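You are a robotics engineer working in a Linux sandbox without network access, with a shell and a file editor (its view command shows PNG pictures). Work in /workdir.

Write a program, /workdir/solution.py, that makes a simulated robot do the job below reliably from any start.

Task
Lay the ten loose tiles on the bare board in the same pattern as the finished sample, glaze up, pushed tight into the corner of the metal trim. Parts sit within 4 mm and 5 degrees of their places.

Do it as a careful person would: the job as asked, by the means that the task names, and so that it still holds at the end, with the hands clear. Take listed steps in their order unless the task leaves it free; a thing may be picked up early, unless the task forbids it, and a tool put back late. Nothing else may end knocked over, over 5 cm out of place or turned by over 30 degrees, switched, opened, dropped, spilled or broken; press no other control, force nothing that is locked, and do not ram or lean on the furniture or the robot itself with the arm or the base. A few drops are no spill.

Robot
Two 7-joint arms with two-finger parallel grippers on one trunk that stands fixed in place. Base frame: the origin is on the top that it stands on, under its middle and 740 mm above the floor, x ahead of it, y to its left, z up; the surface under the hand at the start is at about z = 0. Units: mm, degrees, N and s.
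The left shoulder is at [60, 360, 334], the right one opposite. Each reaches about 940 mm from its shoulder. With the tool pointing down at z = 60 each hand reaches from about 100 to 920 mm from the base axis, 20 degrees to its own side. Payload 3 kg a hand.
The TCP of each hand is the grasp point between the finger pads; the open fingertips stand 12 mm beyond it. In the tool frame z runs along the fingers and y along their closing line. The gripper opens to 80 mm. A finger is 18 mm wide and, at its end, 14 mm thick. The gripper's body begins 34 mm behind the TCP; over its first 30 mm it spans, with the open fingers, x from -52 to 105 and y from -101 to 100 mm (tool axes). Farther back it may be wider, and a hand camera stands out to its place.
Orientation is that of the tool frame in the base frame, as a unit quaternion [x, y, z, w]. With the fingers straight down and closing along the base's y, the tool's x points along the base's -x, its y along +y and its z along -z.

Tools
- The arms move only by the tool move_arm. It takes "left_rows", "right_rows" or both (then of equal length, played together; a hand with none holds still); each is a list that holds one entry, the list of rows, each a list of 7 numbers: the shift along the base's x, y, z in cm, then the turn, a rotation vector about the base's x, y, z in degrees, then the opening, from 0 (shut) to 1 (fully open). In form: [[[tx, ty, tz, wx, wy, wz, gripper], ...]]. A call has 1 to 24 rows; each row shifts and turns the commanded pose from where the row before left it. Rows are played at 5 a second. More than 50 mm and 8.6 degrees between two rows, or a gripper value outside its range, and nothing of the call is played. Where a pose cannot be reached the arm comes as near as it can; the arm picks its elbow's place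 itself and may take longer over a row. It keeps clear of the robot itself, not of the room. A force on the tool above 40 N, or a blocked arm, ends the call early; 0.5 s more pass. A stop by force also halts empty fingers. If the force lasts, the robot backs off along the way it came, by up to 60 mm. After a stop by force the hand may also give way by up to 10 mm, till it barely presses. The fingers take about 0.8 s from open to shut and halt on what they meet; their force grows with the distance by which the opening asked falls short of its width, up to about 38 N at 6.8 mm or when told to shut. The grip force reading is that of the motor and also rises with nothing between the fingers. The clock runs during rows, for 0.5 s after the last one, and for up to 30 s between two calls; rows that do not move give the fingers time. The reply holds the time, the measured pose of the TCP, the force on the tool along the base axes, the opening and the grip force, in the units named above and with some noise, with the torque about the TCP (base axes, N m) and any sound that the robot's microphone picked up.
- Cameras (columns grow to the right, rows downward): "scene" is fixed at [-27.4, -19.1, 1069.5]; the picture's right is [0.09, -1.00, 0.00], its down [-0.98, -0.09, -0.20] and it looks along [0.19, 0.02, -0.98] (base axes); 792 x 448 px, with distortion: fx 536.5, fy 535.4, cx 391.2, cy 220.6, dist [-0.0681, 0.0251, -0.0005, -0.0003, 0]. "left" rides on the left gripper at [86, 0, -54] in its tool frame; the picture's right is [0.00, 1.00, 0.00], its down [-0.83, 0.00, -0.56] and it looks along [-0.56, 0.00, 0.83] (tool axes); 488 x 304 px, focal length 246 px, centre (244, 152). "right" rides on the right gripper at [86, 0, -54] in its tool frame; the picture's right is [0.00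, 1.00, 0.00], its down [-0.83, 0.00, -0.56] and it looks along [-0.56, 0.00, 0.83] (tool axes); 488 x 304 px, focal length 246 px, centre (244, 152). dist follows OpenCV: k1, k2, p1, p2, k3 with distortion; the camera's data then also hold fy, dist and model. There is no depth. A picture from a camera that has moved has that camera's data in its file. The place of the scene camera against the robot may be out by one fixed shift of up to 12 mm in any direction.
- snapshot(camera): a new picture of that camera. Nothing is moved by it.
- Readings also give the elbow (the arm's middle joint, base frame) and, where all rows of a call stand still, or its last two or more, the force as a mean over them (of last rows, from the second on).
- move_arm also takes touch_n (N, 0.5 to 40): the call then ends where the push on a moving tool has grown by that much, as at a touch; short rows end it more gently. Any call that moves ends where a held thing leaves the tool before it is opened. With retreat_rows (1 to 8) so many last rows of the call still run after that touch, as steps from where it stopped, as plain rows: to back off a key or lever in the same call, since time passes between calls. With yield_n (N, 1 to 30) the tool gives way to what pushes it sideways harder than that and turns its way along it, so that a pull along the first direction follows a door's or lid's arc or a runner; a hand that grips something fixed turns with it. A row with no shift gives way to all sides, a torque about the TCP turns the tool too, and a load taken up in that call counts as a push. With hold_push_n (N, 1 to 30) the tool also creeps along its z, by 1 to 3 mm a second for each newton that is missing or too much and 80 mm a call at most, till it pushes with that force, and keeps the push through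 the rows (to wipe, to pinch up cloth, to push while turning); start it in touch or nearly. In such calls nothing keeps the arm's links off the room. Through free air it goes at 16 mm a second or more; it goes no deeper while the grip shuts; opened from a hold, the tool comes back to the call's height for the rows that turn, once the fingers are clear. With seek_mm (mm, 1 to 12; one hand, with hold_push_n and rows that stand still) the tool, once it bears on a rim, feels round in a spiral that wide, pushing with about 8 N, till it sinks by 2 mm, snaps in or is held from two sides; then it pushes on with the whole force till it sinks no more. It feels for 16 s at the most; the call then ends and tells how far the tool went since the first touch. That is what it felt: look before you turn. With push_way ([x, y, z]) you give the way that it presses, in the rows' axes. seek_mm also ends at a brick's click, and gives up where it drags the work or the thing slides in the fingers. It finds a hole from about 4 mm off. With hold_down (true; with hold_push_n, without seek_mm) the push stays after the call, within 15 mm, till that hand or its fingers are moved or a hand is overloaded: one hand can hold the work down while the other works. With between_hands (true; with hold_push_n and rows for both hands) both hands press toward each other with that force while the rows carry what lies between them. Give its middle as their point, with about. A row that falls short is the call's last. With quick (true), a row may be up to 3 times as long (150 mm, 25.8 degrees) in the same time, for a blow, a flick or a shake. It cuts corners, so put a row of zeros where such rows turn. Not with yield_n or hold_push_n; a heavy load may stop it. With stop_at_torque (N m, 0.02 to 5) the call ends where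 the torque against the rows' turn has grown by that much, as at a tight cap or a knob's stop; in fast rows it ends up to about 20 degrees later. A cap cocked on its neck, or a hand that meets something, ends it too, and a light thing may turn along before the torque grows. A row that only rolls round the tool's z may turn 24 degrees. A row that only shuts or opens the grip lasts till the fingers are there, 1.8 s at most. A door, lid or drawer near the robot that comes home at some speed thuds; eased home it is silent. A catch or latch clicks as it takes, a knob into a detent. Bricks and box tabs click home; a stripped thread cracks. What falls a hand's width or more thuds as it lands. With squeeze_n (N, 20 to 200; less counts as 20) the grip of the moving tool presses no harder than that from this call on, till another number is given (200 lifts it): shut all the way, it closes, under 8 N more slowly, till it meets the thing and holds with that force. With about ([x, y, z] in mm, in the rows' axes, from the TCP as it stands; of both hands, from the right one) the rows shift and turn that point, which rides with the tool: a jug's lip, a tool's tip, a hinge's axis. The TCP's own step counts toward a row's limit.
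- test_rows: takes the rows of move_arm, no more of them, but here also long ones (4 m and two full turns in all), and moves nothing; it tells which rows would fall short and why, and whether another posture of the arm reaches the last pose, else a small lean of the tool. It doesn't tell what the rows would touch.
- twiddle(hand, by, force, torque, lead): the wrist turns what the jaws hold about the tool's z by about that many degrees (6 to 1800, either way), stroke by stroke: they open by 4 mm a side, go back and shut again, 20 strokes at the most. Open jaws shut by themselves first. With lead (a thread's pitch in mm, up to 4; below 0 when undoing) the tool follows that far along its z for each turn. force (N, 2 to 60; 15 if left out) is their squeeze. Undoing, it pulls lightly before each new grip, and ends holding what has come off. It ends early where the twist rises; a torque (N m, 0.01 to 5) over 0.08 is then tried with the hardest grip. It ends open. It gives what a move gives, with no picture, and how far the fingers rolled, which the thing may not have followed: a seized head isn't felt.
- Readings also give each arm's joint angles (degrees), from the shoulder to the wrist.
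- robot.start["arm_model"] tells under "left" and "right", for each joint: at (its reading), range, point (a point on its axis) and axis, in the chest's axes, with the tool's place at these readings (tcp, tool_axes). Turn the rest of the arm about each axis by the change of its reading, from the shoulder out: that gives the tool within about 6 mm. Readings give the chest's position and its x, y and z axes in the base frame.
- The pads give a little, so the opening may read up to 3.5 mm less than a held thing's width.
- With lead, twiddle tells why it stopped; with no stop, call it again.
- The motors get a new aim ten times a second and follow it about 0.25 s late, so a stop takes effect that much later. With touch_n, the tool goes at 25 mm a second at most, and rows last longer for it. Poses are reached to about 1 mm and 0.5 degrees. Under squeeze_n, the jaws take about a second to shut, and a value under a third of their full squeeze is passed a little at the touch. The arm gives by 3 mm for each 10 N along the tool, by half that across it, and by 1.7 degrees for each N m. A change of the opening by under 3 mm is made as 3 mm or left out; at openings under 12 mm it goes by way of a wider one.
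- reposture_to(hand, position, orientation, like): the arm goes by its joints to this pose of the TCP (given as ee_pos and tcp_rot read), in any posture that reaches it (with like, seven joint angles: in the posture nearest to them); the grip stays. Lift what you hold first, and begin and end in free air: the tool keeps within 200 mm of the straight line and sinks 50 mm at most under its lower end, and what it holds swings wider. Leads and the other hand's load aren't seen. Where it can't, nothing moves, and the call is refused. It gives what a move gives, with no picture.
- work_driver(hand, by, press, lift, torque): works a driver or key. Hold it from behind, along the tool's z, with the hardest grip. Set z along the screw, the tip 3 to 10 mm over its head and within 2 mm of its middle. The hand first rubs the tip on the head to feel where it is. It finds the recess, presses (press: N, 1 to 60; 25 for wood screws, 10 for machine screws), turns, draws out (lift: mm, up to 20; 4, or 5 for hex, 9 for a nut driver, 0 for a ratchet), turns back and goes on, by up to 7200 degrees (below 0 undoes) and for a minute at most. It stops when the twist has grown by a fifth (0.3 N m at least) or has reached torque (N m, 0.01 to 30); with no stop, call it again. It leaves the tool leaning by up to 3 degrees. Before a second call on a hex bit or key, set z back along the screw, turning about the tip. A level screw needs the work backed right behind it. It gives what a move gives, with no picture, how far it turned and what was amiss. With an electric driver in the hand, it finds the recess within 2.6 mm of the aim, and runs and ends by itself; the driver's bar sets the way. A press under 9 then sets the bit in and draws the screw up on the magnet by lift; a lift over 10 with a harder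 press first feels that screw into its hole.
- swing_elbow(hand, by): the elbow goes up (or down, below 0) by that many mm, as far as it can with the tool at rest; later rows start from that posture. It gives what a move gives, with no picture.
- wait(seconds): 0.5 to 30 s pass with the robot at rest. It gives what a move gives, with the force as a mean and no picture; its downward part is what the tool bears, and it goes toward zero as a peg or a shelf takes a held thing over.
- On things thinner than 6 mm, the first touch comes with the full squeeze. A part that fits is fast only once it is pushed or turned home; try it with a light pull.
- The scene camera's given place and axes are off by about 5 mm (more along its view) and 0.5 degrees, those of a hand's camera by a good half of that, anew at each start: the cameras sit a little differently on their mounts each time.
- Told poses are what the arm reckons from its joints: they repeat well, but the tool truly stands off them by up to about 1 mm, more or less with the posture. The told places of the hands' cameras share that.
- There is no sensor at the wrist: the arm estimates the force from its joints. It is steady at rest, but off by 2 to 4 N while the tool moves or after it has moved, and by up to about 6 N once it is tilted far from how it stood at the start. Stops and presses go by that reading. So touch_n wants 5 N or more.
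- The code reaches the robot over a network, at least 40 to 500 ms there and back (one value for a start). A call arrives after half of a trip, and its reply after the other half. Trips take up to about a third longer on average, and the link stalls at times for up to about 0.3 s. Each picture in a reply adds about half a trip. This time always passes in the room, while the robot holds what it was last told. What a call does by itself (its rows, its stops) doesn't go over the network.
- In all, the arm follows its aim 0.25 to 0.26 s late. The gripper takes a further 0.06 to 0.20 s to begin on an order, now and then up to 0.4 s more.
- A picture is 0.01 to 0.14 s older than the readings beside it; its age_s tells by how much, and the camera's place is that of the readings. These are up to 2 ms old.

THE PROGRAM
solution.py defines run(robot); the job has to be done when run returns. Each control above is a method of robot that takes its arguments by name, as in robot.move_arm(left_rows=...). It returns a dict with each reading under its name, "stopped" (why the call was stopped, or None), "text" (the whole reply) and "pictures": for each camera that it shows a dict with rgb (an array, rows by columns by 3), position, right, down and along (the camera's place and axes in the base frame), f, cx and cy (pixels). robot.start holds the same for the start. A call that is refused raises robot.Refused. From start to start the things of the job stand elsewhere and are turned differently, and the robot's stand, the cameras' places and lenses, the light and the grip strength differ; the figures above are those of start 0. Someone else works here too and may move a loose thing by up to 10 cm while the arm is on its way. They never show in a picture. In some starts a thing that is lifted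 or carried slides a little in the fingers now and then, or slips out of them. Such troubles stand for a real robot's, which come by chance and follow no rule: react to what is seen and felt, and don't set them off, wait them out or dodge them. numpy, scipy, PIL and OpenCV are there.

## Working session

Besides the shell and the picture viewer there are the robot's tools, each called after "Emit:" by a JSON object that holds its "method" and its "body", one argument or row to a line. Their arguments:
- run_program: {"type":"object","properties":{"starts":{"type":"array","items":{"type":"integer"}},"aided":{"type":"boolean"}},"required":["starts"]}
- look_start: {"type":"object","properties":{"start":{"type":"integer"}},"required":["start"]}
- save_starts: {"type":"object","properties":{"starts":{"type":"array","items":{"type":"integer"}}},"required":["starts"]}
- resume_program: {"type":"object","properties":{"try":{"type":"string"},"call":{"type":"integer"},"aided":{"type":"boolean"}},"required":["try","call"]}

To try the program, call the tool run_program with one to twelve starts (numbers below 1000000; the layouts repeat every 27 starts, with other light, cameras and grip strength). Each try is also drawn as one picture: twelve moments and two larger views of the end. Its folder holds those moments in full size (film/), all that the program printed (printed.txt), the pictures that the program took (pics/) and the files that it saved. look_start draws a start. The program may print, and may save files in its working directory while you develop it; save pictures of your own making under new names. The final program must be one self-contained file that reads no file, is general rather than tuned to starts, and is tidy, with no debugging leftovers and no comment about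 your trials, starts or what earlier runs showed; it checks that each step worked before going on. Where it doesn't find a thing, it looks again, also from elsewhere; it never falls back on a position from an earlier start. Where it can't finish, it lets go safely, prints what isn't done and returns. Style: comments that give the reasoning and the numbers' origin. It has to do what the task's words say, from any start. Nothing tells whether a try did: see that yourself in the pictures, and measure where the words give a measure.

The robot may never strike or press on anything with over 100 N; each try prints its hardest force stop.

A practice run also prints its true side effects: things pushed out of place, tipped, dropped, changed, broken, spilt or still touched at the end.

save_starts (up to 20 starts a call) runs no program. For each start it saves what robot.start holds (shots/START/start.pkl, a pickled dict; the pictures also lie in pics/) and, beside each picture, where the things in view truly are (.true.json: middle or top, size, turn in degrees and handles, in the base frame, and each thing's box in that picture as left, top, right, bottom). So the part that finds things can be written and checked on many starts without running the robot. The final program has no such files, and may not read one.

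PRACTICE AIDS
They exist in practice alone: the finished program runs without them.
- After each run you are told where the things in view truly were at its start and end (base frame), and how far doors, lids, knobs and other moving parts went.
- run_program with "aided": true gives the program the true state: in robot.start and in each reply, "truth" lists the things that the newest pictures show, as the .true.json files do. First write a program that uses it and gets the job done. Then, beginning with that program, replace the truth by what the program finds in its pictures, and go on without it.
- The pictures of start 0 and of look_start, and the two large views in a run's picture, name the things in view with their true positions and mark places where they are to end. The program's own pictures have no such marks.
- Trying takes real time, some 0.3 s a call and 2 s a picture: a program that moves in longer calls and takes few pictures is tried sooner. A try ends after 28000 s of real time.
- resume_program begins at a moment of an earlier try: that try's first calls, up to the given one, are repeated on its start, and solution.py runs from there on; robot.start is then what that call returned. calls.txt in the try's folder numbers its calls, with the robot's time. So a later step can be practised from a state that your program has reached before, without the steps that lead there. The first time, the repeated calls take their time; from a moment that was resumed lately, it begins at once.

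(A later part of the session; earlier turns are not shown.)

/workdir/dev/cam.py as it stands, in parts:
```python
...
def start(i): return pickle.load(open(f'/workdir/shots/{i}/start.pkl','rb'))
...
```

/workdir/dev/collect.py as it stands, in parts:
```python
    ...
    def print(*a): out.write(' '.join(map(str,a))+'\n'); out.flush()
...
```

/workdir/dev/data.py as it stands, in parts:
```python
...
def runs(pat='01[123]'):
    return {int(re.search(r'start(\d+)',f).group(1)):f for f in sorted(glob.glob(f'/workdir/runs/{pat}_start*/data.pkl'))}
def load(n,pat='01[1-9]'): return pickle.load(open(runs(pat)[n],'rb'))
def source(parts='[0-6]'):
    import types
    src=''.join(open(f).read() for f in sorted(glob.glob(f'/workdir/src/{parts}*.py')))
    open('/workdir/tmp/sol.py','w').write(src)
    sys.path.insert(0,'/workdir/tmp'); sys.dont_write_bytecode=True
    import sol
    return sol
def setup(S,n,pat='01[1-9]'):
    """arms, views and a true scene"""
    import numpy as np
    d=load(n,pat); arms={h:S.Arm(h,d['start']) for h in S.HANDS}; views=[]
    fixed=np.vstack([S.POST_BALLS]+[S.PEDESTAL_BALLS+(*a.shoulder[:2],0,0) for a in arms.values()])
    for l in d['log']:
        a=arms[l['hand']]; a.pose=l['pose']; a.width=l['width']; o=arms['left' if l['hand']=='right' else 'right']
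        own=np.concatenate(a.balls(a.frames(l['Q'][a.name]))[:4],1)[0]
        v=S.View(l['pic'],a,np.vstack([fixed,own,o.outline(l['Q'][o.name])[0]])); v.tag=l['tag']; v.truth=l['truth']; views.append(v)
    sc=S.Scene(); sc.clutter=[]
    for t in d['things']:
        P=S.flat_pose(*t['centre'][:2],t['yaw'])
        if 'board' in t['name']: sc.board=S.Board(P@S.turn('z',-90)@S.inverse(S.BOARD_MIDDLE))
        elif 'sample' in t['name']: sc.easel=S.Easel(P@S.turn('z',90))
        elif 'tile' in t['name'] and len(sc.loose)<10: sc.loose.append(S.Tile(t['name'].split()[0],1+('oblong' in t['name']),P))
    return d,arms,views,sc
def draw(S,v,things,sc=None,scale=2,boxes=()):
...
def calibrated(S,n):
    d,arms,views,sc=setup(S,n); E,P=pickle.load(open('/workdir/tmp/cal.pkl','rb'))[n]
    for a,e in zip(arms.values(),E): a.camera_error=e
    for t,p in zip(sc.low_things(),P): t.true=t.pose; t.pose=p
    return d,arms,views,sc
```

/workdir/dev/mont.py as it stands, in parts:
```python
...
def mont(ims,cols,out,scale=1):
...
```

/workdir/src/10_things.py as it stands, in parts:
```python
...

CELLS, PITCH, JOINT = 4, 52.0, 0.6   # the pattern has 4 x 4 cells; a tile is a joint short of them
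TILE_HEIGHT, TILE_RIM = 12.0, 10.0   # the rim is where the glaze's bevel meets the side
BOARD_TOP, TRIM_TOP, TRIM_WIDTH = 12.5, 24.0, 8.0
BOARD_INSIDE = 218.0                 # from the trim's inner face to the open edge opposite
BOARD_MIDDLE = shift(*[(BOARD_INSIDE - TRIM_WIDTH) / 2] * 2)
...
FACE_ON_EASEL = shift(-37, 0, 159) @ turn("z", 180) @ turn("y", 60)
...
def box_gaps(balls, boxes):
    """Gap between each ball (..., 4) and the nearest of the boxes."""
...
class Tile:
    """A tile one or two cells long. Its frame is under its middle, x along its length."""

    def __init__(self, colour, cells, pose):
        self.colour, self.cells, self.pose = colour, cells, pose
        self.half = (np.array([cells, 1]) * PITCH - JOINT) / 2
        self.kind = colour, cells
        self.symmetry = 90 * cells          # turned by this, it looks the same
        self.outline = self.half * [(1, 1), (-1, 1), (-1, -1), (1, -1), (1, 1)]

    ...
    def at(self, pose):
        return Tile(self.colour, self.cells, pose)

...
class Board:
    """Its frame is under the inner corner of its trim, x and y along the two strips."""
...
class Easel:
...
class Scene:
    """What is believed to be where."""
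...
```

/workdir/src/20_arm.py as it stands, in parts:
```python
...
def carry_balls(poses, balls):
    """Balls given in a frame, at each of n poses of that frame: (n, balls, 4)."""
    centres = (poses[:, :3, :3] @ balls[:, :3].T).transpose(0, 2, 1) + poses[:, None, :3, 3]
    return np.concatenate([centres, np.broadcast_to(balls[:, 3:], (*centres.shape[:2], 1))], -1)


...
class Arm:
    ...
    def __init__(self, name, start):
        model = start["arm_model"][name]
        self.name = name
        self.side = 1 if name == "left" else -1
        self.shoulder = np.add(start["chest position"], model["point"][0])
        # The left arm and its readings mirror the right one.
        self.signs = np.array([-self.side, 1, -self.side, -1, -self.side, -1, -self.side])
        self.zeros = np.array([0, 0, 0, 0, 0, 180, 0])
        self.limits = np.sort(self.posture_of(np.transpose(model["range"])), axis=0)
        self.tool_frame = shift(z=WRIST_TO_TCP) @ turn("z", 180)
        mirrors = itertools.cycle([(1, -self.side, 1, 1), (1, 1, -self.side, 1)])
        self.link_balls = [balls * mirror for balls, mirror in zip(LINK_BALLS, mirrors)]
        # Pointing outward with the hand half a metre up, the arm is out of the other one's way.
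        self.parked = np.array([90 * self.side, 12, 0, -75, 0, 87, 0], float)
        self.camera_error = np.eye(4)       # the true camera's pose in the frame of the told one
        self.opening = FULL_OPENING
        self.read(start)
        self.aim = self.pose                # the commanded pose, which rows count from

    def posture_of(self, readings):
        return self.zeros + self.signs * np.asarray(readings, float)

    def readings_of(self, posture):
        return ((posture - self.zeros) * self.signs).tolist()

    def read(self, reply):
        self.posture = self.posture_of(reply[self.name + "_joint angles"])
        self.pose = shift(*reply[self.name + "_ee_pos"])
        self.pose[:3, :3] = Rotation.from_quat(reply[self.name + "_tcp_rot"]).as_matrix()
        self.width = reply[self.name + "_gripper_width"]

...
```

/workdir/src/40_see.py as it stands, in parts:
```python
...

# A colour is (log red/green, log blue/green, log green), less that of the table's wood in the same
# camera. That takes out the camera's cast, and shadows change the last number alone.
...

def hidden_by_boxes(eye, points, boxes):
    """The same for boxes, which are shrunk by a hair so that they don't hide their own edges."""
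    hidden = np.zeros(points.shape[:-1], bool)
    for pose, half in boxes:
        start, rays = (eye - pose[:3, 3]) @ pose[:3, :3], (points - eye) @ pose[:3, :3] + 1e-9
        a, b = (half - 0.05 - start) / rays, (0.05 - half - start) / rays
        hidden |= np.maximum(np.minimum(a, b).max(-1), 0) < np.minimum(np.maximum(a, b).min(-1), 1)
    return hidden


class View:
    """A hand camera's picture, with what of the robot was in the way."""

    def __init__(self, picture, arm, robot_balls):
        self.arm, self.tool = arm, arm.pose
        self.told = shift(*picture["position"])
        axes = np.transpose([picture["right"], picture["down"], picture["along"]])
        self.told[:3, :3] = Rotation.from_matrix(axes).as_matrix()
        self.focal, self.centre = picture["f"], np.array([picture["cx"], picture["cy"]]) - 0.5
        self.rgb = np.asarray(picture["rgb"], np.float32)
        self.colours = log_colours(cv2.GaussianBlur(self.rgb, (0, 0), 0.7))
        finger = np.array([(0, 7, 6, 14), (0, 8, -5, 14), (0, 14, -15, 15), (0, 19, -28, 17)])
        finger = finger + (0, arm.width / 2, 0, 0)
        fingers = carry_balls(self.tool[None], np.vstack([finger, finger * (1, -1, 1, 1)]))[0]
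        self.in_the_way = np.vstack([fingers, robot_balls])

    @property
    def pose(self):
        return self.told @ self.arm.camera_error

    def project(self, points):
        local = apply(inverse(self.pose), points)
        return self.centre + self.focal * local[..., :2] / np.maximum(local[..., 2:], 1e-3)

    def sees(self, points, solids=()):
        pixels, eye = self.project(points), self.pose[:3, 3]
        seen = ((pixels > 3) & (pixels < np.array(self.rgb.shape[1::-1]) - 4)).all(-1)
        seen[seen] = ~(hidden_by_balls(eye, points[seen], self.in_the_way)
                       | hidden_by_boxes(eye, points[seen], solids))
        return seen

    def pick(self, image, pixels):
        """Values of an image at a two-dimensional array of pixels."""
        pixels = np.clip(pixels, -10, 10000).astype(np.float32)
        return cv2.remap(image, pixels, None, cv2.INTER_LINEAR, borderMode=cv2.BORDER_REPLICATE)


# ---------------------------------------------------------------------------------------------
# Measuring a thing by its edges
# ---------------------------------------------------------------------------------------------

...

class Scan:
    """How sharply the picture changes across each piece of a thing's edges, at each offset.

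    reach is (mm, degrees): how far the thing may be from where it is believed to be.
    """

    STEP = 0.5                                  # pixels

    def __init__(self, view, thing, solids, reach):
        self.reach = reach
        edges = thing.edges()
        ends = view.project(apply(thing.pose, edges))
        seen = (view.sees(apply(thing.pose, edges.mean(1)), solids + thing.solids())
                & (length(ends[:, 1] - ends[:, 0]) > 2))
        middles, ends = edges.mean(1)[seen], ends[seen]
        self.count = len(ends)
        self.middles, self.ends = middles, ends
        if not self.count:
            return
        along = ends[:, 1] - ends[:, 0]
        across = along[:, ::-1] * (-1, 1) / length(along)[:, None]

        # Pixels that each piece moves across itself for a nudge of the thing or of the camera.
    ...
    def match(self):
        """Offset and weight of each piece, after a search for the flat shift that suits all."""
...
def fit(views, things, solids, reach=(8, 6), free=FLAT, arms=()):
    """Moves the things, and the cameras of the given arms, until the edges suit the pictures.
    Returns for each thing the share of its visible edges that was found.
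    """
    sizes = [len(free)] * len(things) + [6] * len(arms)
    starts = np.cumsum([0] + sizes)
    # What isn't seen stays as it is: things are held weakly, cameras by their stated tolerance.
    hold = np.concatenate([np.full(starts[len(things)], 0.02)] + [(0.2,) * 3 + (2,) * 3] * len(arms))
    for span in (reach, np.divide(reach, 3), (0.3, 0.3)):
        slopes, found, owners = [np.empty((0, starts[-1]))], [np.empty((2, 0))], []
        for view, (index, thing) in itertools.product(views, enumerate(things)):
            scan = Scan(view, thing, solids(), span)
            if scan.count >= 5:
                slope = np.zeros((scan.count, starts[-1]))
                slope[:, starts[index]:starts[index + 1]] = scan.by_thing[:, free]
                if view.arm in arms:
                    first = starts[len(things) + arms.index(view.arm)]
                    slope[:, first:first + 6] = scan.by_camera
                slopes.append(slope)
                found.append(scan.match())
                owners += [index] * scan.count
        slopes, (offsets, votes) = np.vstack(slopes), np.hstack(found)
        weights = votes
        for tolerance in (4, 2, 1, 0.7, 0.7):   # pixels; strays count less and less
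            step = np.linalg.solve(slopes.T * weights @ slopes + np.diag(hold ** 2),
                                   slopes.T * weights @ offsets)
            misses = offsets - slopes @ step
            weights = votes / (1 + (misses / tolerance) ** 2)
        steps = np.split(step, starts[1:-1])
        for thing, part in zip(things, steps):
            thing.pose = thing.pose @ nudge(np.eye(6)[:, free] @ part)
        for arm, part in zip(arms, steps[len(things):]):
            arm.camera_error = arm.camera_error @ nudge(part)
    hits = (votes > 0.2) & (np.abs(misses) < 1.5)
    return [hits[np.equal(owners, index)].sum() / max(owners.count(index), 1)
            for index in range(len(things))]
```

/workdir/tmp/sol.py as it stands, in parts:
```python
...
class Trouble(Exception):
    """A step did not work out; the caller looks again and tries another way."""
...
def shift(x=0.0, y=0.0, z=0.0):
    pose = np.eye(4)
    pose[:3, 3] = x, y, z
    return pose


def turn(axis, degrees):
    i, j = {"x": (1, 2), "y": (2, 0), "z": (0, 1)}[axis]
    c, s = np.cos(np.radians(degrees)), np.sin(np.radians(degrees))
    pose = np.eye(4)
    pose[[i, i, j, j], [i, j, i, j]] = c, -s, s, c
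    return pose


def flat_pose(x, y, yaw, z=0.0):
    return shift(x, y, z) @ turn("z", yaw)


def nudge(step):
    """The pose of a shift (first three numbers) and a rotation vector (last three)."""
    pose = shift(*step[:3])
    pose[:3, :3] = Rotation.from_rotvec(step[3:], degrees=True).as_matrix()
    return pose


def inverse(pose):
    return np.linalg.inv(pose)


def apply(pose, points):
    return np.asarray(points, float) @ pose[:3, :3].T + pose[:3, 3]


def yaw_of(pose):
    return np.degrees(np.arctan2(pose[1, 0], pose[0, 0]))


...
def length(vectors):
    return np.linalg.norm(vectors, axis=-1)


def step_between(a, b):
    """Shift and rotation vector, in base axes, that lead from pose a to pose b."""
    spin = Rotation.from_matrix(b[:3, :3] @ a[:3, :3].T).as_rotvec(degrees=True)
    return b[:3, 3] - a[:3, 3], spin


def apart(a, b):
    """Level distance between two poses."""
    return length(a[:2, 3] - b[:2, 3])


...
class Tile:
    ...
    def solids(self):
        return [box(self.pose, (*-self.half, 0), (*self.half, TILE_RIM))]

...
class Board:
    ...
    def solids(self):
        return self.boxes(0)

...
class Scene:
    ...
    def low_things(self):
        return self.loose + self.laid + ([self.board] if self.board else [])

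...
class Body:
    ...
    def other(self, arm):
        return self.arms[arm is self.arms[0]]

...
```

```bash
cd /workdir && python3 - <<'E'
import re
s=open('src/20_arm.py').read()
s=s.replace("""        self.camera_error = np.eye(4)       # the true camera's pose in the frame of the told one
""","")
s=s.replace("""        self.aim = self.pose                # the commanded pose, which rows count from
""","""        self.aim = self.pose                # the commanded pose, which rows count from
        picture = start["pictures"][name]
        camera = shift(*picture["position"])
        axes = np.transpose([picture["right"], picture["down"], picture["along"]])
        camera[:3, :3] = Rotation.from_matrix(axes).as_matrix()
        self.mount = inverse(self.pose) @ camera    # the camera in the tool frame; refined later
        self.wood = None                    # the table's colour in this hand's camera
""")
open('src/20_arm.py','w').write(s)
s=open('src/40_see.py').read()
a=s.index("        self.arm, self.tool = arm, arm.pose"); b=s.index("        self.focal, self.centre")
s=s[:a]+"        self.arm, self.tool, self.width = arm, arm.pose, arm.width\n"+s[b:]
s=s.replace("return self.told @ self.arm.camera_error","return self.tool @ self.arm.mount")
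s=s.replace("arm.camera_error = arm.camera_error @ nudge(part)","arm.mount = arm.mount @ nudge(part)")
s=s.replace('''class Scan:
''','''class Pad:
    """A finger's black pad as its hand's camera sees it: a mark that is fixed to the tool."""

    def __init__(self, view, side):
        self.pose, self.side = view.tool @ shift(y=side * view.width / 2), side

    def edges(self):
        lines = np.array(PAD_EDGES) * (1, self.side, 1)
        points = np.linspace(lines[:, 0], lines[:, 1], 5)
        return np.stack([points[:-1], points[1:]], 2).reshape(-1, 2, 3)


PAD_EDGES = [[(7, 2, 11), (7, 10, 11)], [(7, 11, 9), (7, 11, -8)], [(6, 10, -9), (-7, 10, -9)], [(-8, 9, -9), (-8, 1, -9)]]


class Scan:
''')
s=s.replace("""        seen = (view.sees(apply(thing.pose, edges.mean(1)), solids + thing.solids())
                & (length(ends[:, 1] - ends[:, 0]) > 2))
""","""        seen = length(ends[:, 1] - ends[:, 0]) > 2
        if not isinstance(thing, Pad):
            seen &= view.sees(apply(thing.pose, edges.mean(1)), solids + thing.solids())
""")
s=s.replace("""        for view, (index, thing) in itertools.product(views, enumerate(things)):
            scan = Scan(view, thing, solids(), span)
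            if scan.count >= 5:
                slope = np.zeros((scan.count, starts[-1]))
                slope[:, starts[index]:starts[index + 1]] = scan.by_thing[:, free]
                if view.arm in arms:
""","""        for view in views:
            pads = [Pad(view, side) for side in (1, -1) if view.arm in arms]
            for index, thing in enumerate(things + pads):
                scan = Scan(view, thing, solids(), span)
                if scan.count < 5:
                    continue
                slope = np.zeros((scan.count, starts[-1]))
                if thing in things:
                    slope[:, starts[index]:starts[index + 1]] = scan.by_thing[:, free]
                if view.arm in arms:
""")
open('src/40_see.py','w').write(s)
s=open('dev/data.py').read()
s=s.replace("    d=load(n,pat); arms=","""    d=load(n,pat); d['start']['pictures']={}
    for h in S.HANDS:
        T=S.shift(*d['start'][h+'_ee_pos']); T[:3,:3]=S.Rotation.from_quat(d['start'][h+'_tcp_rot']).as_matrix(); T=T@S.shift(86,0,-54.8)@S.turn('y',-34.22)@S.turn('z',90)
        d['start']['pictures'][h]=dict(position=T[:3,3],right=T[:3,0],down=T[:3,1],along=T[:3,2])
    arms=""").replace("a.camera_error=e","a.mount=e")
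open('dev/data.py','w').write(s)
E
cat > tmp/t5.py <<'E'
import sys,time; sys.path.insert(0,'dev')
from data import *; from mont import mont
S=source('[0-5]')
import numpy as np, cv2, pickle
np.set_printoptions(precision=2,suppress=True,linewidth=170)
Pad=S.Pad; real=Pad.edges; R=[]; ims=[]; TR=[]
for n in runs():
  for h in S.HANDS:
    d,arms,views,sc=setup(S,n); a=arms[h]; m0=a.mount
    views=[v for v in views if v.arm is a and v.tag!='sample']
    if sum(v.tag=='hover' for v in views)<3: continue
    Pad.edges=lambda s: real(s)[:2]
    S.fit(views,sc.low_things(),sc.solids,(14,4),arms=[a])
    q=S.fit(views,sc.low_things(),sc.solids,(3,2),arms=[a])
    Pad.edges=real
    r=[]
    for v in views:
        rr=[]
        for side in (1,-1):
            s=S.Scan(v,Pad(v,side),[],(4,3)); o,w=s.match(); rr.append(np.median(o.reshape(4,4),0)*side)
        r.append(rr)
    r=np.array(r); R.append(np.median(r,0)); 
    if len(R)<9: print(n,h,np.r_[S.step_between(np.eye(4),S.inverse(m0)@a.mount)],R[-1].ravel(),r.std(0).max().round(1))
    if len(ims)<2: ims.append(draw(S,views[-1],[Pad(views[-1],s) for s in(1,-1)],None,4)[800:,350:1600])
    for v in views:
        for t in sc.low_things():
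            s=S.Scan(v,t,sc.solids(),(.3,.3))
            if s.count>=5:
                o,w=s.match(); TR.append((n,h,v.tag,getattr(t,'kind','board'),s.middles,s.by_thing,o,w))
R=np.array(R); print(R.mean(0),R.std(0)); pickle.dump(TR,open('tmp/res.pkl','wb'))
mont(ims,1,'tmp/a.png')
E
python3 tmp/t5.py
```

```text
0 left [ 2.24 -2.94 -0.34  0.36  0.12  0.15] [-7.1   0.56  8.59  5.68 -6.12  2.45 11.    5.54] 3.0
0 right [-1.64 -4.57 -0.96  0.11 -0.24  0.29] [-6.54  1.18 10.61  6.22 -6.14  1.45 10.53  6.55] 3.9
109 left [ 0.58  0.34 -0.25 -0.08 -0.03 -0.08] [ 0.98 10.94 10.45 -1.09  1.03  1.06  0.2  -0.67] 3.7
110 left [ 0.83  0.27 -0.59 -0.23 -0.21 -0.  ] [ 0.74  1.43  0.47 -0.9   0.64  0.5   0.28 -0.21] 1.2
110 right [-2.19  0.97 -4.14  0.55 -0.14 -0.28] [ 1.49  2.33  1.37 -0.52 -6.48  0.22  9.22  6.57] 4.4
111 left [-1.51  1.04  0.8   0.03  0.4  -0.06] [-7.    1.39 10.82  6.02 -6.67  0.82 10.35  6.47] 3.7
111 right [-1.76 -0.35  0.83  0.49  0.11  0.19] [ 1.85  2.07  1.3  -0.31 -2.23  1.18 10.98  3.58] 4.8
112 left [-0.41  3.79  0.46 -0.1   0.12 -0.25] [-7.25  0.77  9.94  6.05 -6.66  1.85 11.13  5.93] 3.9
[[-3.37  2.78  8.08  3.26]
 [-4.08  1.99  8.47  4.09]] [[3.86 3.32 4.12 3.2 ]
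 [3.36 2.89 3.76 2.97]]
```

View /workdir/tmp/a.png

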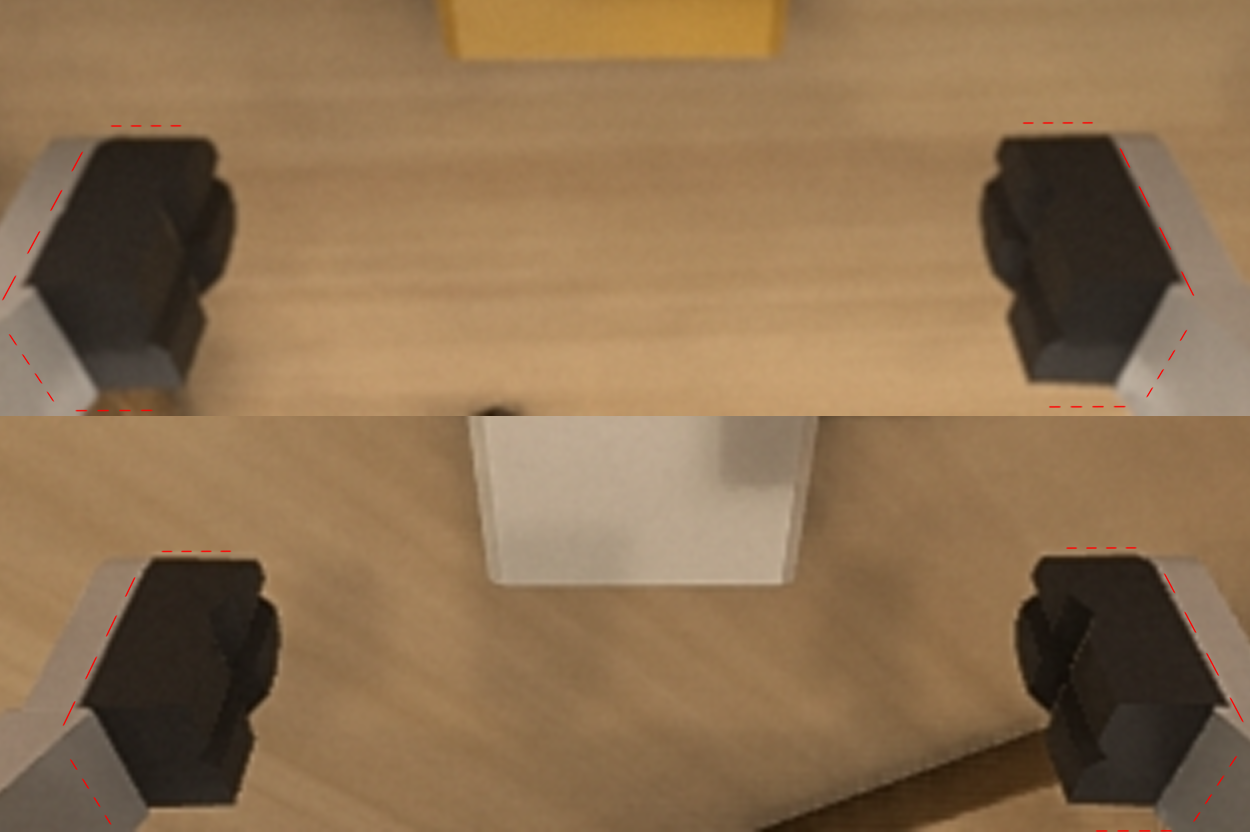

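```bash
cd /workdir && cat > tmp/t5.py <<'E'
import sys,time; sys.path.insert(0,'dev')
from data import *; from mont import mont
S=source('[0-5]')
import numpy as np, cv2, pickle
np.set_printoptions(precision=2,suppress=True,linewidth=170)
Pad=S.Pad; real=Pad.edges; TR=[]; VS=[]
for n in runs():
  for h in S.HANDS:
    d,arms,views,sc=setup(S,n); a=arms[h]; m0=a.mount
    views=[v for v in views if v.arm is a and v.tag!='sample']
    if sum(v.tag=='hover' for v in views)<3: continue
    Pad.edges=lambda s: real(s)[:2]
    S.fit(views,sc.low_things(),sc.solids,(14,4),arms=[a])
    q=S.fit(views,sc.low_things(),sc.solids,(3,2),arms=[a])
    VS.append([v for v in views if v.tag=='hover'])
    for v in views:
        for t in sc.low_things():
            s=S.Scan(v,t,sc.solids(),(.3,.3))
            if s.count>=5 and (v.tag!='hover' or S.apart(t.pose,v.tool)<20):
                o,w=s.match(); TR.append((v.tag,t,s.middles,s.by_thing,o,w))
Pad.edges=real
P=np.array([[(7, 2, 9.5), (7, 10, 9.5)], [(7, 10.5, 8), (7, 10.5, -3)], [(6, 9, -5), (-7, 9, -5)], [(-8, 8, -5), (-8, 1, -5)]],float)
for it in range(3):
    S.PAD_EDGES=P; R=[]
    for vs in VS:
        r=[]
        for v in vs:
            rr=[]
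            for side in (1,-1):
                s=S.Scan(v,Pad(v,side),[],(2,2)); o,w=s.match(); g=s.by_thing.reshape(4,4,6)
                rr.append([np.median(o.reshape(4,4)[:,k]/g[:,k,ax])*(side if ax==1 else 1) for k,ax in enumerate((2,1,1,2))])
            r.append(rr)
        R.append(np.median(r,0))
    R=np.array(R); print(len(R),R.mean(0).ravel(),R.std(0).ravel())
    for k,ax in enumerate((2,1,1,2)): P[k,:,ax]+=R.mean((0,1))[k]
print(P.round(1).tolist())
# size residuals: unknowns grow, dz for each level, per-observation flat pose eliminated
for tag in('hover','board','survey'):
  for kind in (('yellow',1),('blue',1),('green',2),('white',2),'board'):
    A=[];B=[]
    for tg,t,m,g,o,w in TR:
        if tg!=tag or getattr(t,'kind','board')!=kind: continue
        if kind=='board':
            nx=np.where(np.isclose(m[:,:2],218),1,0)-np.where(np.isclose(m[:,:2],-8),1,0); inner=np.where(np.isclose(m[:,:2],0),1,0); top=m[:,2]>20; mid=(m[:,2]>5)&~top
            gr=(nx*g[:,:2]).sum(1); X=np.c_[gr*mid,gr*top,gr*(m[:,2]<1),(inner*g[:,:2]).sum(1)*top,g[:,2]*mid,g[:,2]*top]
        else:
            nx=np.isclose(abs(m[:,:2]),t.half)*np.sign(m[:,:2]); top=m[:,2]>5; gr=(nx*g[:,:2]).sum(1); X=np.c_[gr*top,gr*~top,g[:,2]*top]
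        W=np.sqrt(w*(abs(o)<2.5))[:,None]; J=g[:,[0,1,5]]*W; Pn=np.eye(len(o))-J@np.linalg.pinv(J)
        A.append(Pn@(X*W)); B.append(Pn@(o*W[:,0]))
    A=np.vstack(A);B=np.hstack(B); x=np.linalg.lstsq(A,B,rcond=None)[0]; print(tag,kind,x,'rms',B.std().round(2),(B-A@x).std().round(2))
E
python3 tmp/t5.py
```

```text
40 [-0.13  0.04  0.67 -0.97 -0.34  0.1   0.67 -0.7 ] [0.77 0.28 0.31 0.62 1.16 0.22 0.32 0.82]
40 [ 0.85 -0.03  0.   -0.8   0.77  0.03  0.01 -0.74] [0.34 0.28 0.31 0.22 0.56 0.22 0.33 0.27]
40 [ 0.11 -0.03 -0.   -0.04  0.15  0.03  0.   -0.01] [0.27 0.28 0.31 0.22 0.28 0.22 0.33 0.23]
[[[7.0, 2.0, 10.2], [7.0, 10.0, 10.2]], [[7.0, 10.6, 8.0], [7.0, 10.6, -3.0]], [[6.0, 9.7, -5.0], [-7.0, 9.7, -5.0]], [[-8.0, 8.0, -6.6], [-8.0, 1.0, -6.6]]]
hover ('yellow', 1) [-0.04 -0.05 -0.73] rms 0.37 0.28
hover ('blue', 1) [-0.73 -2.18  1.87] rms 0.4 0.32
hover ('green', 2) [-0.45 -0.69  0.61] rms 0.38 0.32
hover ('white', 2) [-0.37 -0.7   0.66] rms 0.3 0.25Traceback (most recent call last):
  File "/workdir/tmp/t5.py", line 50, in <module>
    A=np.vstack(A);B=np.hstack(B); x=np.linalg.lstsq(A,B,rcond=None)[0]; print(tag,kind,x,'rms',B.std().round(2),(B-A@x).std().round(2))
    return _nx.concatenate(arrs, 0, dtype=dtype, casting=casting)
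           ~~~~~~~~~~~~~~~^^^^^^^^^^^^^^^^^^^^^^^^^^^^^^^^^^^^^^^
ValueError: need at least one array to concatenate
```

```bash
cd /workdir && sed -i 's/^    A=np.vstack(A);B/    if not A: continue\n    A=np.vstack(A);B/; s/(B-A@x).std().round(2))/(B-A@x).std().round(2), "no dz", np.linalg.lstsq(A[:,:2+2*(kind=="board")],B,rcond=None)[0])/' tmp/t5.py && python3 tmp/t5.py | tail -14
```

```text
hover ('yellow', 1) [-0.04 -0.05 -0.73] rms 0.37 0.28 no dz [-0.22 -0.65]
hover ('blue', 1) [-0.73 -2.18  1.87] rms 0.4 0.32 no dz [-0.27 -0.64]
hover ('green', 2) [-0.45 -0.69  0.61] rms 0.38 0.32 no dz [-0.27 -0.27]
hover ('white', 2) [-0.37 -0.7   0.66] rms 0.3 0.25 no dz [-0.18 -0.25]
board ('yellow', 1) [-0.38 -0.58 -0.45] rms 0.47 0.41 no dz [-0.42 -0.86]
board ('blue', 1) [-0.31 -1.04  0.06] rms 0.52 0.45 no dz [-0.3 -1. ]
board ('green', 2) [-0.41 -0.95 -0.36] rms 0.51 0.41 no dz [-0.45 -1.18]
board ('white', 2) [-0.26 -0.94 -0.07] rms 0.45 0.37 no dz [-0.27 -0.98]
board board [ 0.9   0.55  0.62 -0.76 -1.34 -1.74] rms 0.27 0.23 no dz [ 0.34 -0.17 -0.48 -0.1 ]
survey ('yellow', 1) [-1.45 -1.57  1.16] rms 0.5 0.46 no dz [-1.4  -1.17]
survey ('blue', 1) [ 0.16 -0.7  -1.98] rms 0.44 0.37 no dz [ 0.08 -1.35]
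survey ('green', 2) [ 0.29 -0.42 -1.79] rms 0.47 0.41 no dz [ 0.2 -1.1]
survey ('white', 2) [-0.82 -2.4   0.04] rms 0.46 0.36 no dz [-0.82 -2.39]
survey board [ 0.35  0.47 -0.6  -0.46 -0.38 -0.59] rms 0.33 0.28 no dz [ 0.29  0.36 -0.87 -0.36]
```

```bash
cd /workdir && python3 - <<'E'
s=open('src/10_things.py').read()
s=s.replace("4, 52.0, 0.6 ","4, 52.0, 1.0 ").replace("= 12.5, 24.0, 8.0","= 12.0, 24.0, 8.0")
s=s.replace("TILE_HEIGHT, TILE_RIM =",'TILE_CELLS = {"yellow": 1, "blue": 1, "green": 2, "white": 2}\nTILE_HEIGHT, TILE_RIM =')
s=s.replace('''    def __init__(self, colour, cells, pose):
        self.colour, self.cells, self.pose = colour, cells, pose
        self.half = (np.array([cells, 1]) * PITCH - JOINT) / 2
        self.kind = colour, cells
        self.symmetry = 90 * cells          # turned''','''    def __init__(self, colour, pose):
        self.colour, self.cells, self.pose = colour, TILE_CELLS[colour], pose
        self.half = (np.array([self.cells, 1]) * PITCH - JOINT) / 2
        self.symmetry = 90 * self.cells     # turned''').replace("Tile(self.colour, self.cells, pose)","Tile(self.colour, pose)")
open('src/10_things.py','w').write(s)
s=open('src/20_arm.py').read()
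s=s.replace("        self.wood = None                    # the table's colour in this hand's camera\n","        self.wood = WOOD                    # the table's colour in this camera; refined later\n")
open('src/20_arm.py','w').write(s)
s=open('dev/data.py').read()
s=s.replace(",1+('oblong' in t['name']),P",",P")
s=s.replace("    for l in d['log']:\n","    first=[next(l for l in d['log'] if l['hand']==h) for h in S.HANDS]\n    for k,l in enumerate(first+d['log']):\n").replace("; views.append(v)","\n        if k<2: S.fit([v],[],list,(12,2),arms=[a])\n        else: views.append(v)")
open('dev/data.py','w').write(s)
s=open('src/40_see.py').read()
a=s.index("# A colour is"); b=s.index("def hidden_by_boxes")
s=s[:a]+'''# A colour is (log red/green, log blue/green, log green); shadows change the last number alone.
# Shades are given relative to the table's wood in the same picture, which takes out the camera's
# cast and exposure. The glazes are set a little pale, as the lamps' sheen makes them.
WOOD = np.array([0.22, -0.35, 4.7])
SHADES = {"yellow": (0.05, -0.50, 0.05), "blue": (-0.42, 0.55, -0.35), "green": (-0.46, 0.06, -0.15),
          "white": (-0.13, 0.21, 0.35), "grey": (-0.14, 0.22, -0.40), "wood": (0, 0, 0)}
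SHADE = {name: index for index, name in enumerate([*SHADES, "other", "unseen"])}


def log_colours(rgb):
    red, green, blue = np.moveaxis(np.log(rgb + 4), -1, 0)      # 4: the grain in the dark
    return np.stack([red - green, blue - green, green], -1)


'''+s[b:]
s=s.replace("The same for boxes, which are shrunk by a hair so that they don't hide their own edges.","Whether a box hides each point from the eye. Shrunk by a hair, none hides its own edges.")
a=s.index("class View:"); b=s.index("    def pick(")
s=s[:a]+'''class View:
    """A hand camera's picture, with the shade of each pixel. Where the robot is, it is unseen."""

    def __init__(self, picture, arm, robot_balls):
        self.arm, self.tool, self.width = arm, arm.pose, arm.width
        self.focal, self.centre = picture["f"], np.array([picture["cx"], picture["cy"]]) - 0.5
        self.rgb = np.asarray(picture["rgb"], np.float32)
        self.shades = self.sort_colours()
        self.shades[self.robot_mask(robot_balls)] = SHADE["unseen"]

    def sort_colours(self):
        colours = log_colours(cv2.GaussianBlur(self.rgb, (0, 0), 0.7))
        some = colours[::4, ::4].reshape(-1, 3)
        for _ in range(3):
            wooden = length((some - self.arm.wood)[:, :2]) < 0.11   # grey lies 0.26 away
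            if wooden.mean() > 0.05:
                self.arm.wood = np.median(some[wooden], axis=0)
        distances = [length((colours - self.arm.wood - shade) * (1, 1, 0.15))
                     for shade in SHADES.values()]
        return np.argmin(distances + [np.full_like(distances[0], 0.45)], axis=0)

    def robot_mask(self, robot_balls):
        finger = np.array([(0, 7, 3, 13), (0, 12, -9, 14), (0, 19, -20, 17), (0, 24, -32, 20)])
        finger = finger + (0, self.width / 2, 0, 0)
        camera = inverse(self.pose)[None]
        balls = np.vstack([carry_balls(camera @ self.tool, finger * (1, side, 1, 1))[0]
                           for side in (1, -1)] + [carry_balls(camera, robot_balls)[0]])
        rows, columns = self.shades.shape
        pixels = np.dstack(np.meshgrid(np.arange(1.5, columns, 4), np.arange(1.5, rows, 4)))
        rays = np.dstack([pixels - self.centre, np.full(pixels.shape[:2], self.focal)])
        along = np.maximum(rays @ balls[:, :3].T / length(rays)[..., None], 0)
        covered = (length(balls[:, :3]) ** 2 - along ** 2 < balls[:, 3] ** 2).any(-1)
        mask = cv2.resize(covered.astype(np.uint8), (columns, rows)) > 0
        return np.pad(mask[3:-3, 3:-3], 3, constant_values=True)

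    @property
    def pose(self):
        return self.tool @ self.arm.mount

    def project(self, points):
        local = apply(inverse(self.pose), points)
        return self.centre + self.focal * local[..., :2] / np.maximum(local[..., 2:], 1e-3)

    def shades_at(self, points, solids=()):
        limits = np.subtract(self.shades.shape[::-1], 1)
        pixels = np.clip(self.project(points), 0, limits).round().astype(int)
        shades = self.shades[pixels[..., 1], pixels[..., 0]]
        seen = shades != SHADE["unseen"]
        seen[seen] = ~hidden_by_boxes(self.pose[:3, 3], points[seen], solids)
        return np.where(seen, shades, SHADE["unseen"])

'''+s[b:]
s=s.replace("seen &= view.sees(apply(thing.pose, edges.mean(1)), solids + thing.solids())","""shades = view.shades_at(apply(thing.pose, edges.mean(1)), solids + thing.solids())
            seen &= shades != SHADE["unseen"]""")
a=s.index("PAD_EDGES = [["); b=s.index("class Scan:")
s=s[:a]+s[b:]
s=s.replace('''    def __init__(self, view, side):''','''    # Tip, flank, heel and back edge, measured with cameras that were calibrated on the board.
    LINES = np.array([[(7, 2, 10.3), (7, 10, 10.3)], [(7, 10.6, 8), (7, 10.6, -3)],
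                      [(6, 9.7, -5), (-7, 9.7, -5)], [(-8, 8, -6.6), (-8, 1, -6.6)]])

    def __init__(self, view, side):''').replace("np.array(PAD_EDGES)","self.LINES")
open('src/40_see.py','w').write(s)
E
cat > src/45_find.py <<'E'


# ---------------------------------------------------------------------------------------------
# Finding things in a set of pictures
# ---------------------------------------------------------------------------------------------

def shares(views, points, solids=()):
    """For each shade, the share of the pictures that show it at each point: (shades, ...)."""
    shades = np.array([view.shades_at(points, solids) for view in views], np.uint8)
    counts = np.array([(shades == shade).sum(0) for shade in range(SHADE["unseen"])], np.float32)
    return counts / np.maximum(counts.sum(0), 1)


def level_grid(step, z):
    """Points of a level plane over all that the arms reach."""
    axes = np.arange(-150, 950, step), np.arange(-1200, 1200, step), [z]
    return np.stack(np.meshgrid(*axes, indexing="ij"), -1)[:, :, 0]


class Plan:
    """The pictures laid together as a plan of the table at one height."""

    STEP = 3.0

    def __init__(self, views, z, solids):
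        self.points = level_grid(self.STEP, z)
        self.shares = dict(zip(SHADE, shares(views, self.points, solids)))

    def table(self):
        """The outline round the largest stretch of wood."""
        patches, _ = ndimage.label(ndimage.binary_opening(self.shares["wood"] > 0.6, iterations=2))
        if not patches.any():
            raise Trouble("the table wasn't found")
        largest = patches == np.bincount(patches[patches > 0]).argmax()
        return cv2.convexHull(self.points[largest][:, :2].astype(np.float32))

    def within(self, outline):
        corners = ((outline - self.points[0, 0, :2]) / self.STEP)[..., ::-1].astype(np.int32)
        return cv2.fillConvexPoly(np.zeros(self.points.shape[:2], np.uint8), corners, 1) > 0

    def rectangles(self, inside, around, half, least):
        """(score, pose) of rectangles filled by one map and not lined by another, best first."""
        rim = 12
        count = int(length(half + rim) / self.STEP)
        offsets = np.dstack(np.mgrid[-count:count + 1, -count:count + 1]) * self.STEP
        yaws = np.arange(0, 90 if half[0] == half[1] else 180, 5)
        scores = []
        for yaw in yaws:
            beyond = (np.abs(offsets @ turn("z", yaw)[:2, :2]) - half).max(-1)
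            body, lining = beyond < -1, (beyond > 1) & (beyond < rim)
            scores.append(cv2.filter2D(inside, -1, body / body.sum())
                          - cv2.filter2D(around, -1, lining / lining.sum()))
        best, turns = np.max(scores, 0), yaws[np.argmax(scores, 0)]
        peaks = (best > least) & (best == ndimage.maximum_filter(best, int(2 * half[1] / self.STEP)))
        found = [(score, flat_pose(*point[:2], yaw))
                 for score, point, yaw in zip(best[peaks], self.points[peaks], turns[peaks])]
        return sorted(found, key=lambda pair: -pair[0])


def cell_points(spread):
    """Points on the sample's face, in its frame: (row, column, point, xyz)."""
    middles = (np.arange(CELLS) - (CELLS - 1) / 2) * PITCH
    return np.array([[[(x + dx, y + dy, 0) for dx in spread for dy in spread]
                      for y in middles] for x in middles])


def find_easel(views):
    """Where all pictures agree that each cell of a leaning face has one glaze."""
    rows = apply(FACE_ON_EASEL, cell_points([0]))[:, :, 0]
    step, yaws = 8, np.arange(-60, 61, 6)
    scores = np.zeros((len(yaws), *level_grid(step, 0).shape[:2]))
    for cells in rows:
        glazed = shares(views, level_grid(step, cells[0, 2]))[:len(TILE_CELLS)]
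        even = ndimage.uniform_filter(glazed, (0, 3, 3)).max(0)
        for score, yaw in zip(scores, yaws):
            for offset in apply(turn("z", yaw), cells)[:, :2]:
                score += np.roll(even, -np.rint(offset / step).astype(int), (0, 1)) / CELLS ** 2
    index, *place = np.unravel_index(scores.argmax(), scores.shape)
    pose = flat_pose(*level_grid(step, 0)[tuple(place)][:2], yaws[index])
    points = apply(FACE_ON_EASEL, cell_points([-22, 0, 22]))
    for step in (4, 1.5):
        tries = [pose @ flat_pose(step * x, step * y, step * yaw / 2)
                 for x, y, yaw in itertools.product(range(-4, 5), repeat=3)]
        glazed = shares(views, np.array([apply(each, points) for each in tries]))[:len(TILE_CELLS)]
        scores = glazed.mean(-1).max(0).mean((1, 2))
        pose = tries[scores.argmax()]
    if scores.max() < 0.6:
        raise Trouble("the sample wasn't found")
    return Easel(pose)


def trim_turn(views, middle, distance):
    """Which way a board's frame is turned about its middle, told by the two bright strips."""
    strip = np.linspace((-distance, -90, 0), (-distance, 90, 0), 19)[:, None] + np.outer((-2, 0, 2), (1, 0, 0))
    glints = []
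    for quarter in range(4):
        points = apply(middle @ turn("z", 90 * quarter), strip)
        found = []
        for view in views:
            # Blue tells the metal best from both the dark board and the orange wood.
            blue = np.log(view.pick(view.rgb, view.project(points))[..., 2] + 4).max(1)
            found += list(blue[view.shades_at(points[:, 1]) != SHADE["unseen"]] - view.wood[1:].sum())
        glints.append(np.mean(found) if found else -1)
    return 90 * np.argmax(glints + np.roll(glints, -1)), glints


def find_board(views, plan, scene):
    on_table = plan.within(scene.table)
    covered = (sum(plan.shares.values()) - plan.shares["wood"]) * on_table
    for _, middle in plan.rectangles(covered, covered, BOARD_MIDDLE[:2, 3] + TRIM_WIDTH, 0.5)[:3]:
        yaw, glints = trim_turn(views, middle @ shift(z=TRIM_TOP), BOARD_INSIDE / 2)
        board = Board(middle @ turn("z", yaw) @ inverse(BOARD_MIDDLE))
        board.dbg = glints
        if fit(views, [board], scene.solids)[0] > 0.6:
            return board
    raise Trouble("the board wasn't found")


def find_tiles(views, plan, scene):
    """All that has a glaze's shade and a tile's edges, the surest first."""
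    rated = []
    for colour in TILE_CELLS:
        glazed = plan.shares[colour] * plan.within(scene.table)
        for score, pose in plan.rectangles(glazed, glazed, Tile(colour, None).half, 0.2)[:8]:
            tile = Tile(colour, pose)
            found = fit(views, [tile], scene.solids, (6, 6))[0]
            tile.dbg = score, found
            rated.append((score + found, tile))
    tiles = []
    for _, tile in sorted(rated, key=lambda pair: -pair[0]):
        if box_gaps(tile.balls(), [each for other in tiles for each in other.solids()]).min() > -5:
            tiles.append(tile)
    return tiles
E
sed -i 's/^        distances = \[length((colours - self.arm.wood - shade)/        self.wood = self.arm.wood\n        distances = [length((colours - self.wood - shade)/' src/40_see.py
cat > tmp/t6.py <<'E'
import sys,time; sys.path.insert(0,'dev')
from data import *; from mont import mont
S=source('[0-5]')
import numpy as np, cv2, pickle
np.set_printoptions(precision=2,suppress=True,linewidth=170)
for n in runs():
    d,arms,views,T=setup(S,n); V=[v for v in views if v.tag=='survey']; t0=time.time()
    sc=S.Scene(); sc.easel=S.find_easel(V); plan=S.Plan(V,10,sc.solids()); sc.table=plan.table(); sc.board=S.find_board(V,plan,sc); tiles=S.find_tiles(V,plan,sc)
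    def dif(a,b): D=S.inverse(a)@b; return np.round([*D[:2,3],S.yaw_of(D)],1)
    good=[t.dbg for t in tiles if any(u.colour==t.colour and S.apart(u.pose,t.pose)<8 for u in T.loose)]; bad=[(t.colour[0],*np.round(t.dbg,2).tolist()) for t in tiles if t.dbg not in good]
    print(n,'%.0fs'%(time.time()-t0),'E',T.easel and dif(T.easel.pose,sc.easel.pose),'B',dif(T.board.pose,sc.board.pose),np.sort(sc.board.dbg),len(good),np.min(good,0),bad[:2],sc.table.min((0,1)),sc.table.max((0,1)))
E
python3 tmp/t6.py
```

```text
0 4s E [ 8. -1.  0.] B [-1.1  0.5 -0.1] [-0.32 -0.18  0.37  0.61] 10 [0.82 0.85] [('y', 0.75, 0.79), ('y', 0.57, 0.83)] [  -27. -1143.] [702. 753.]Traceback (most recent call last):
  File "/workdir/tmp/t6.py", line 8, in <module>
    sc=S.Scene(); sc.easel=S.find_easel(V); plan=S.Plan(V,10,sc.solids()); sc.table=plan.table(); sc.board=S.find_board(V,plan,sc); tiles=S.find_tiles(V,plan,sc)
                           ~~~~~~~~~~~~^^^
  File "/workdir/tmp/sol.py", line 943, in find_easel
    raise Trouble("the sample wasn't found")
sol.Trouble: the sample wasn't found
```

```bash
cd /workdir && cat > tmp/t7.py <<'E'
import sys,time; sys.path.insert(0,'dev')
from data import *; from mont import mont
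S=source('[0-5]')
import numpy as np, cv2, pickle
PAL=np.array([(0,200,255),(255,80,0),(0,180,0),(255,255,255),(70,70,70),(100,140,170),(0,0,255),(0,0,0)],np.uint8)
ims=[]
for n in (0,13):
    d,arms,views,T=setup(S,n); V=[v for v in views if v.tag=='survey']
    for z in (10,160):
        p=S.Plan(V,z,[]); ims.append(np.tensordot(np.array(list(p.shares.values())),PAL[:7],(0,0)).astype(np.uint8))
    ims+= [np.hstack([PAL[V[k].shades] for k in ks])[:,:800] for ks in ((0,1),(4,5))]
mont(ims,2,'tmp/a.png')
E
python3 tmp/t7.py
```

```text
(no output)
```

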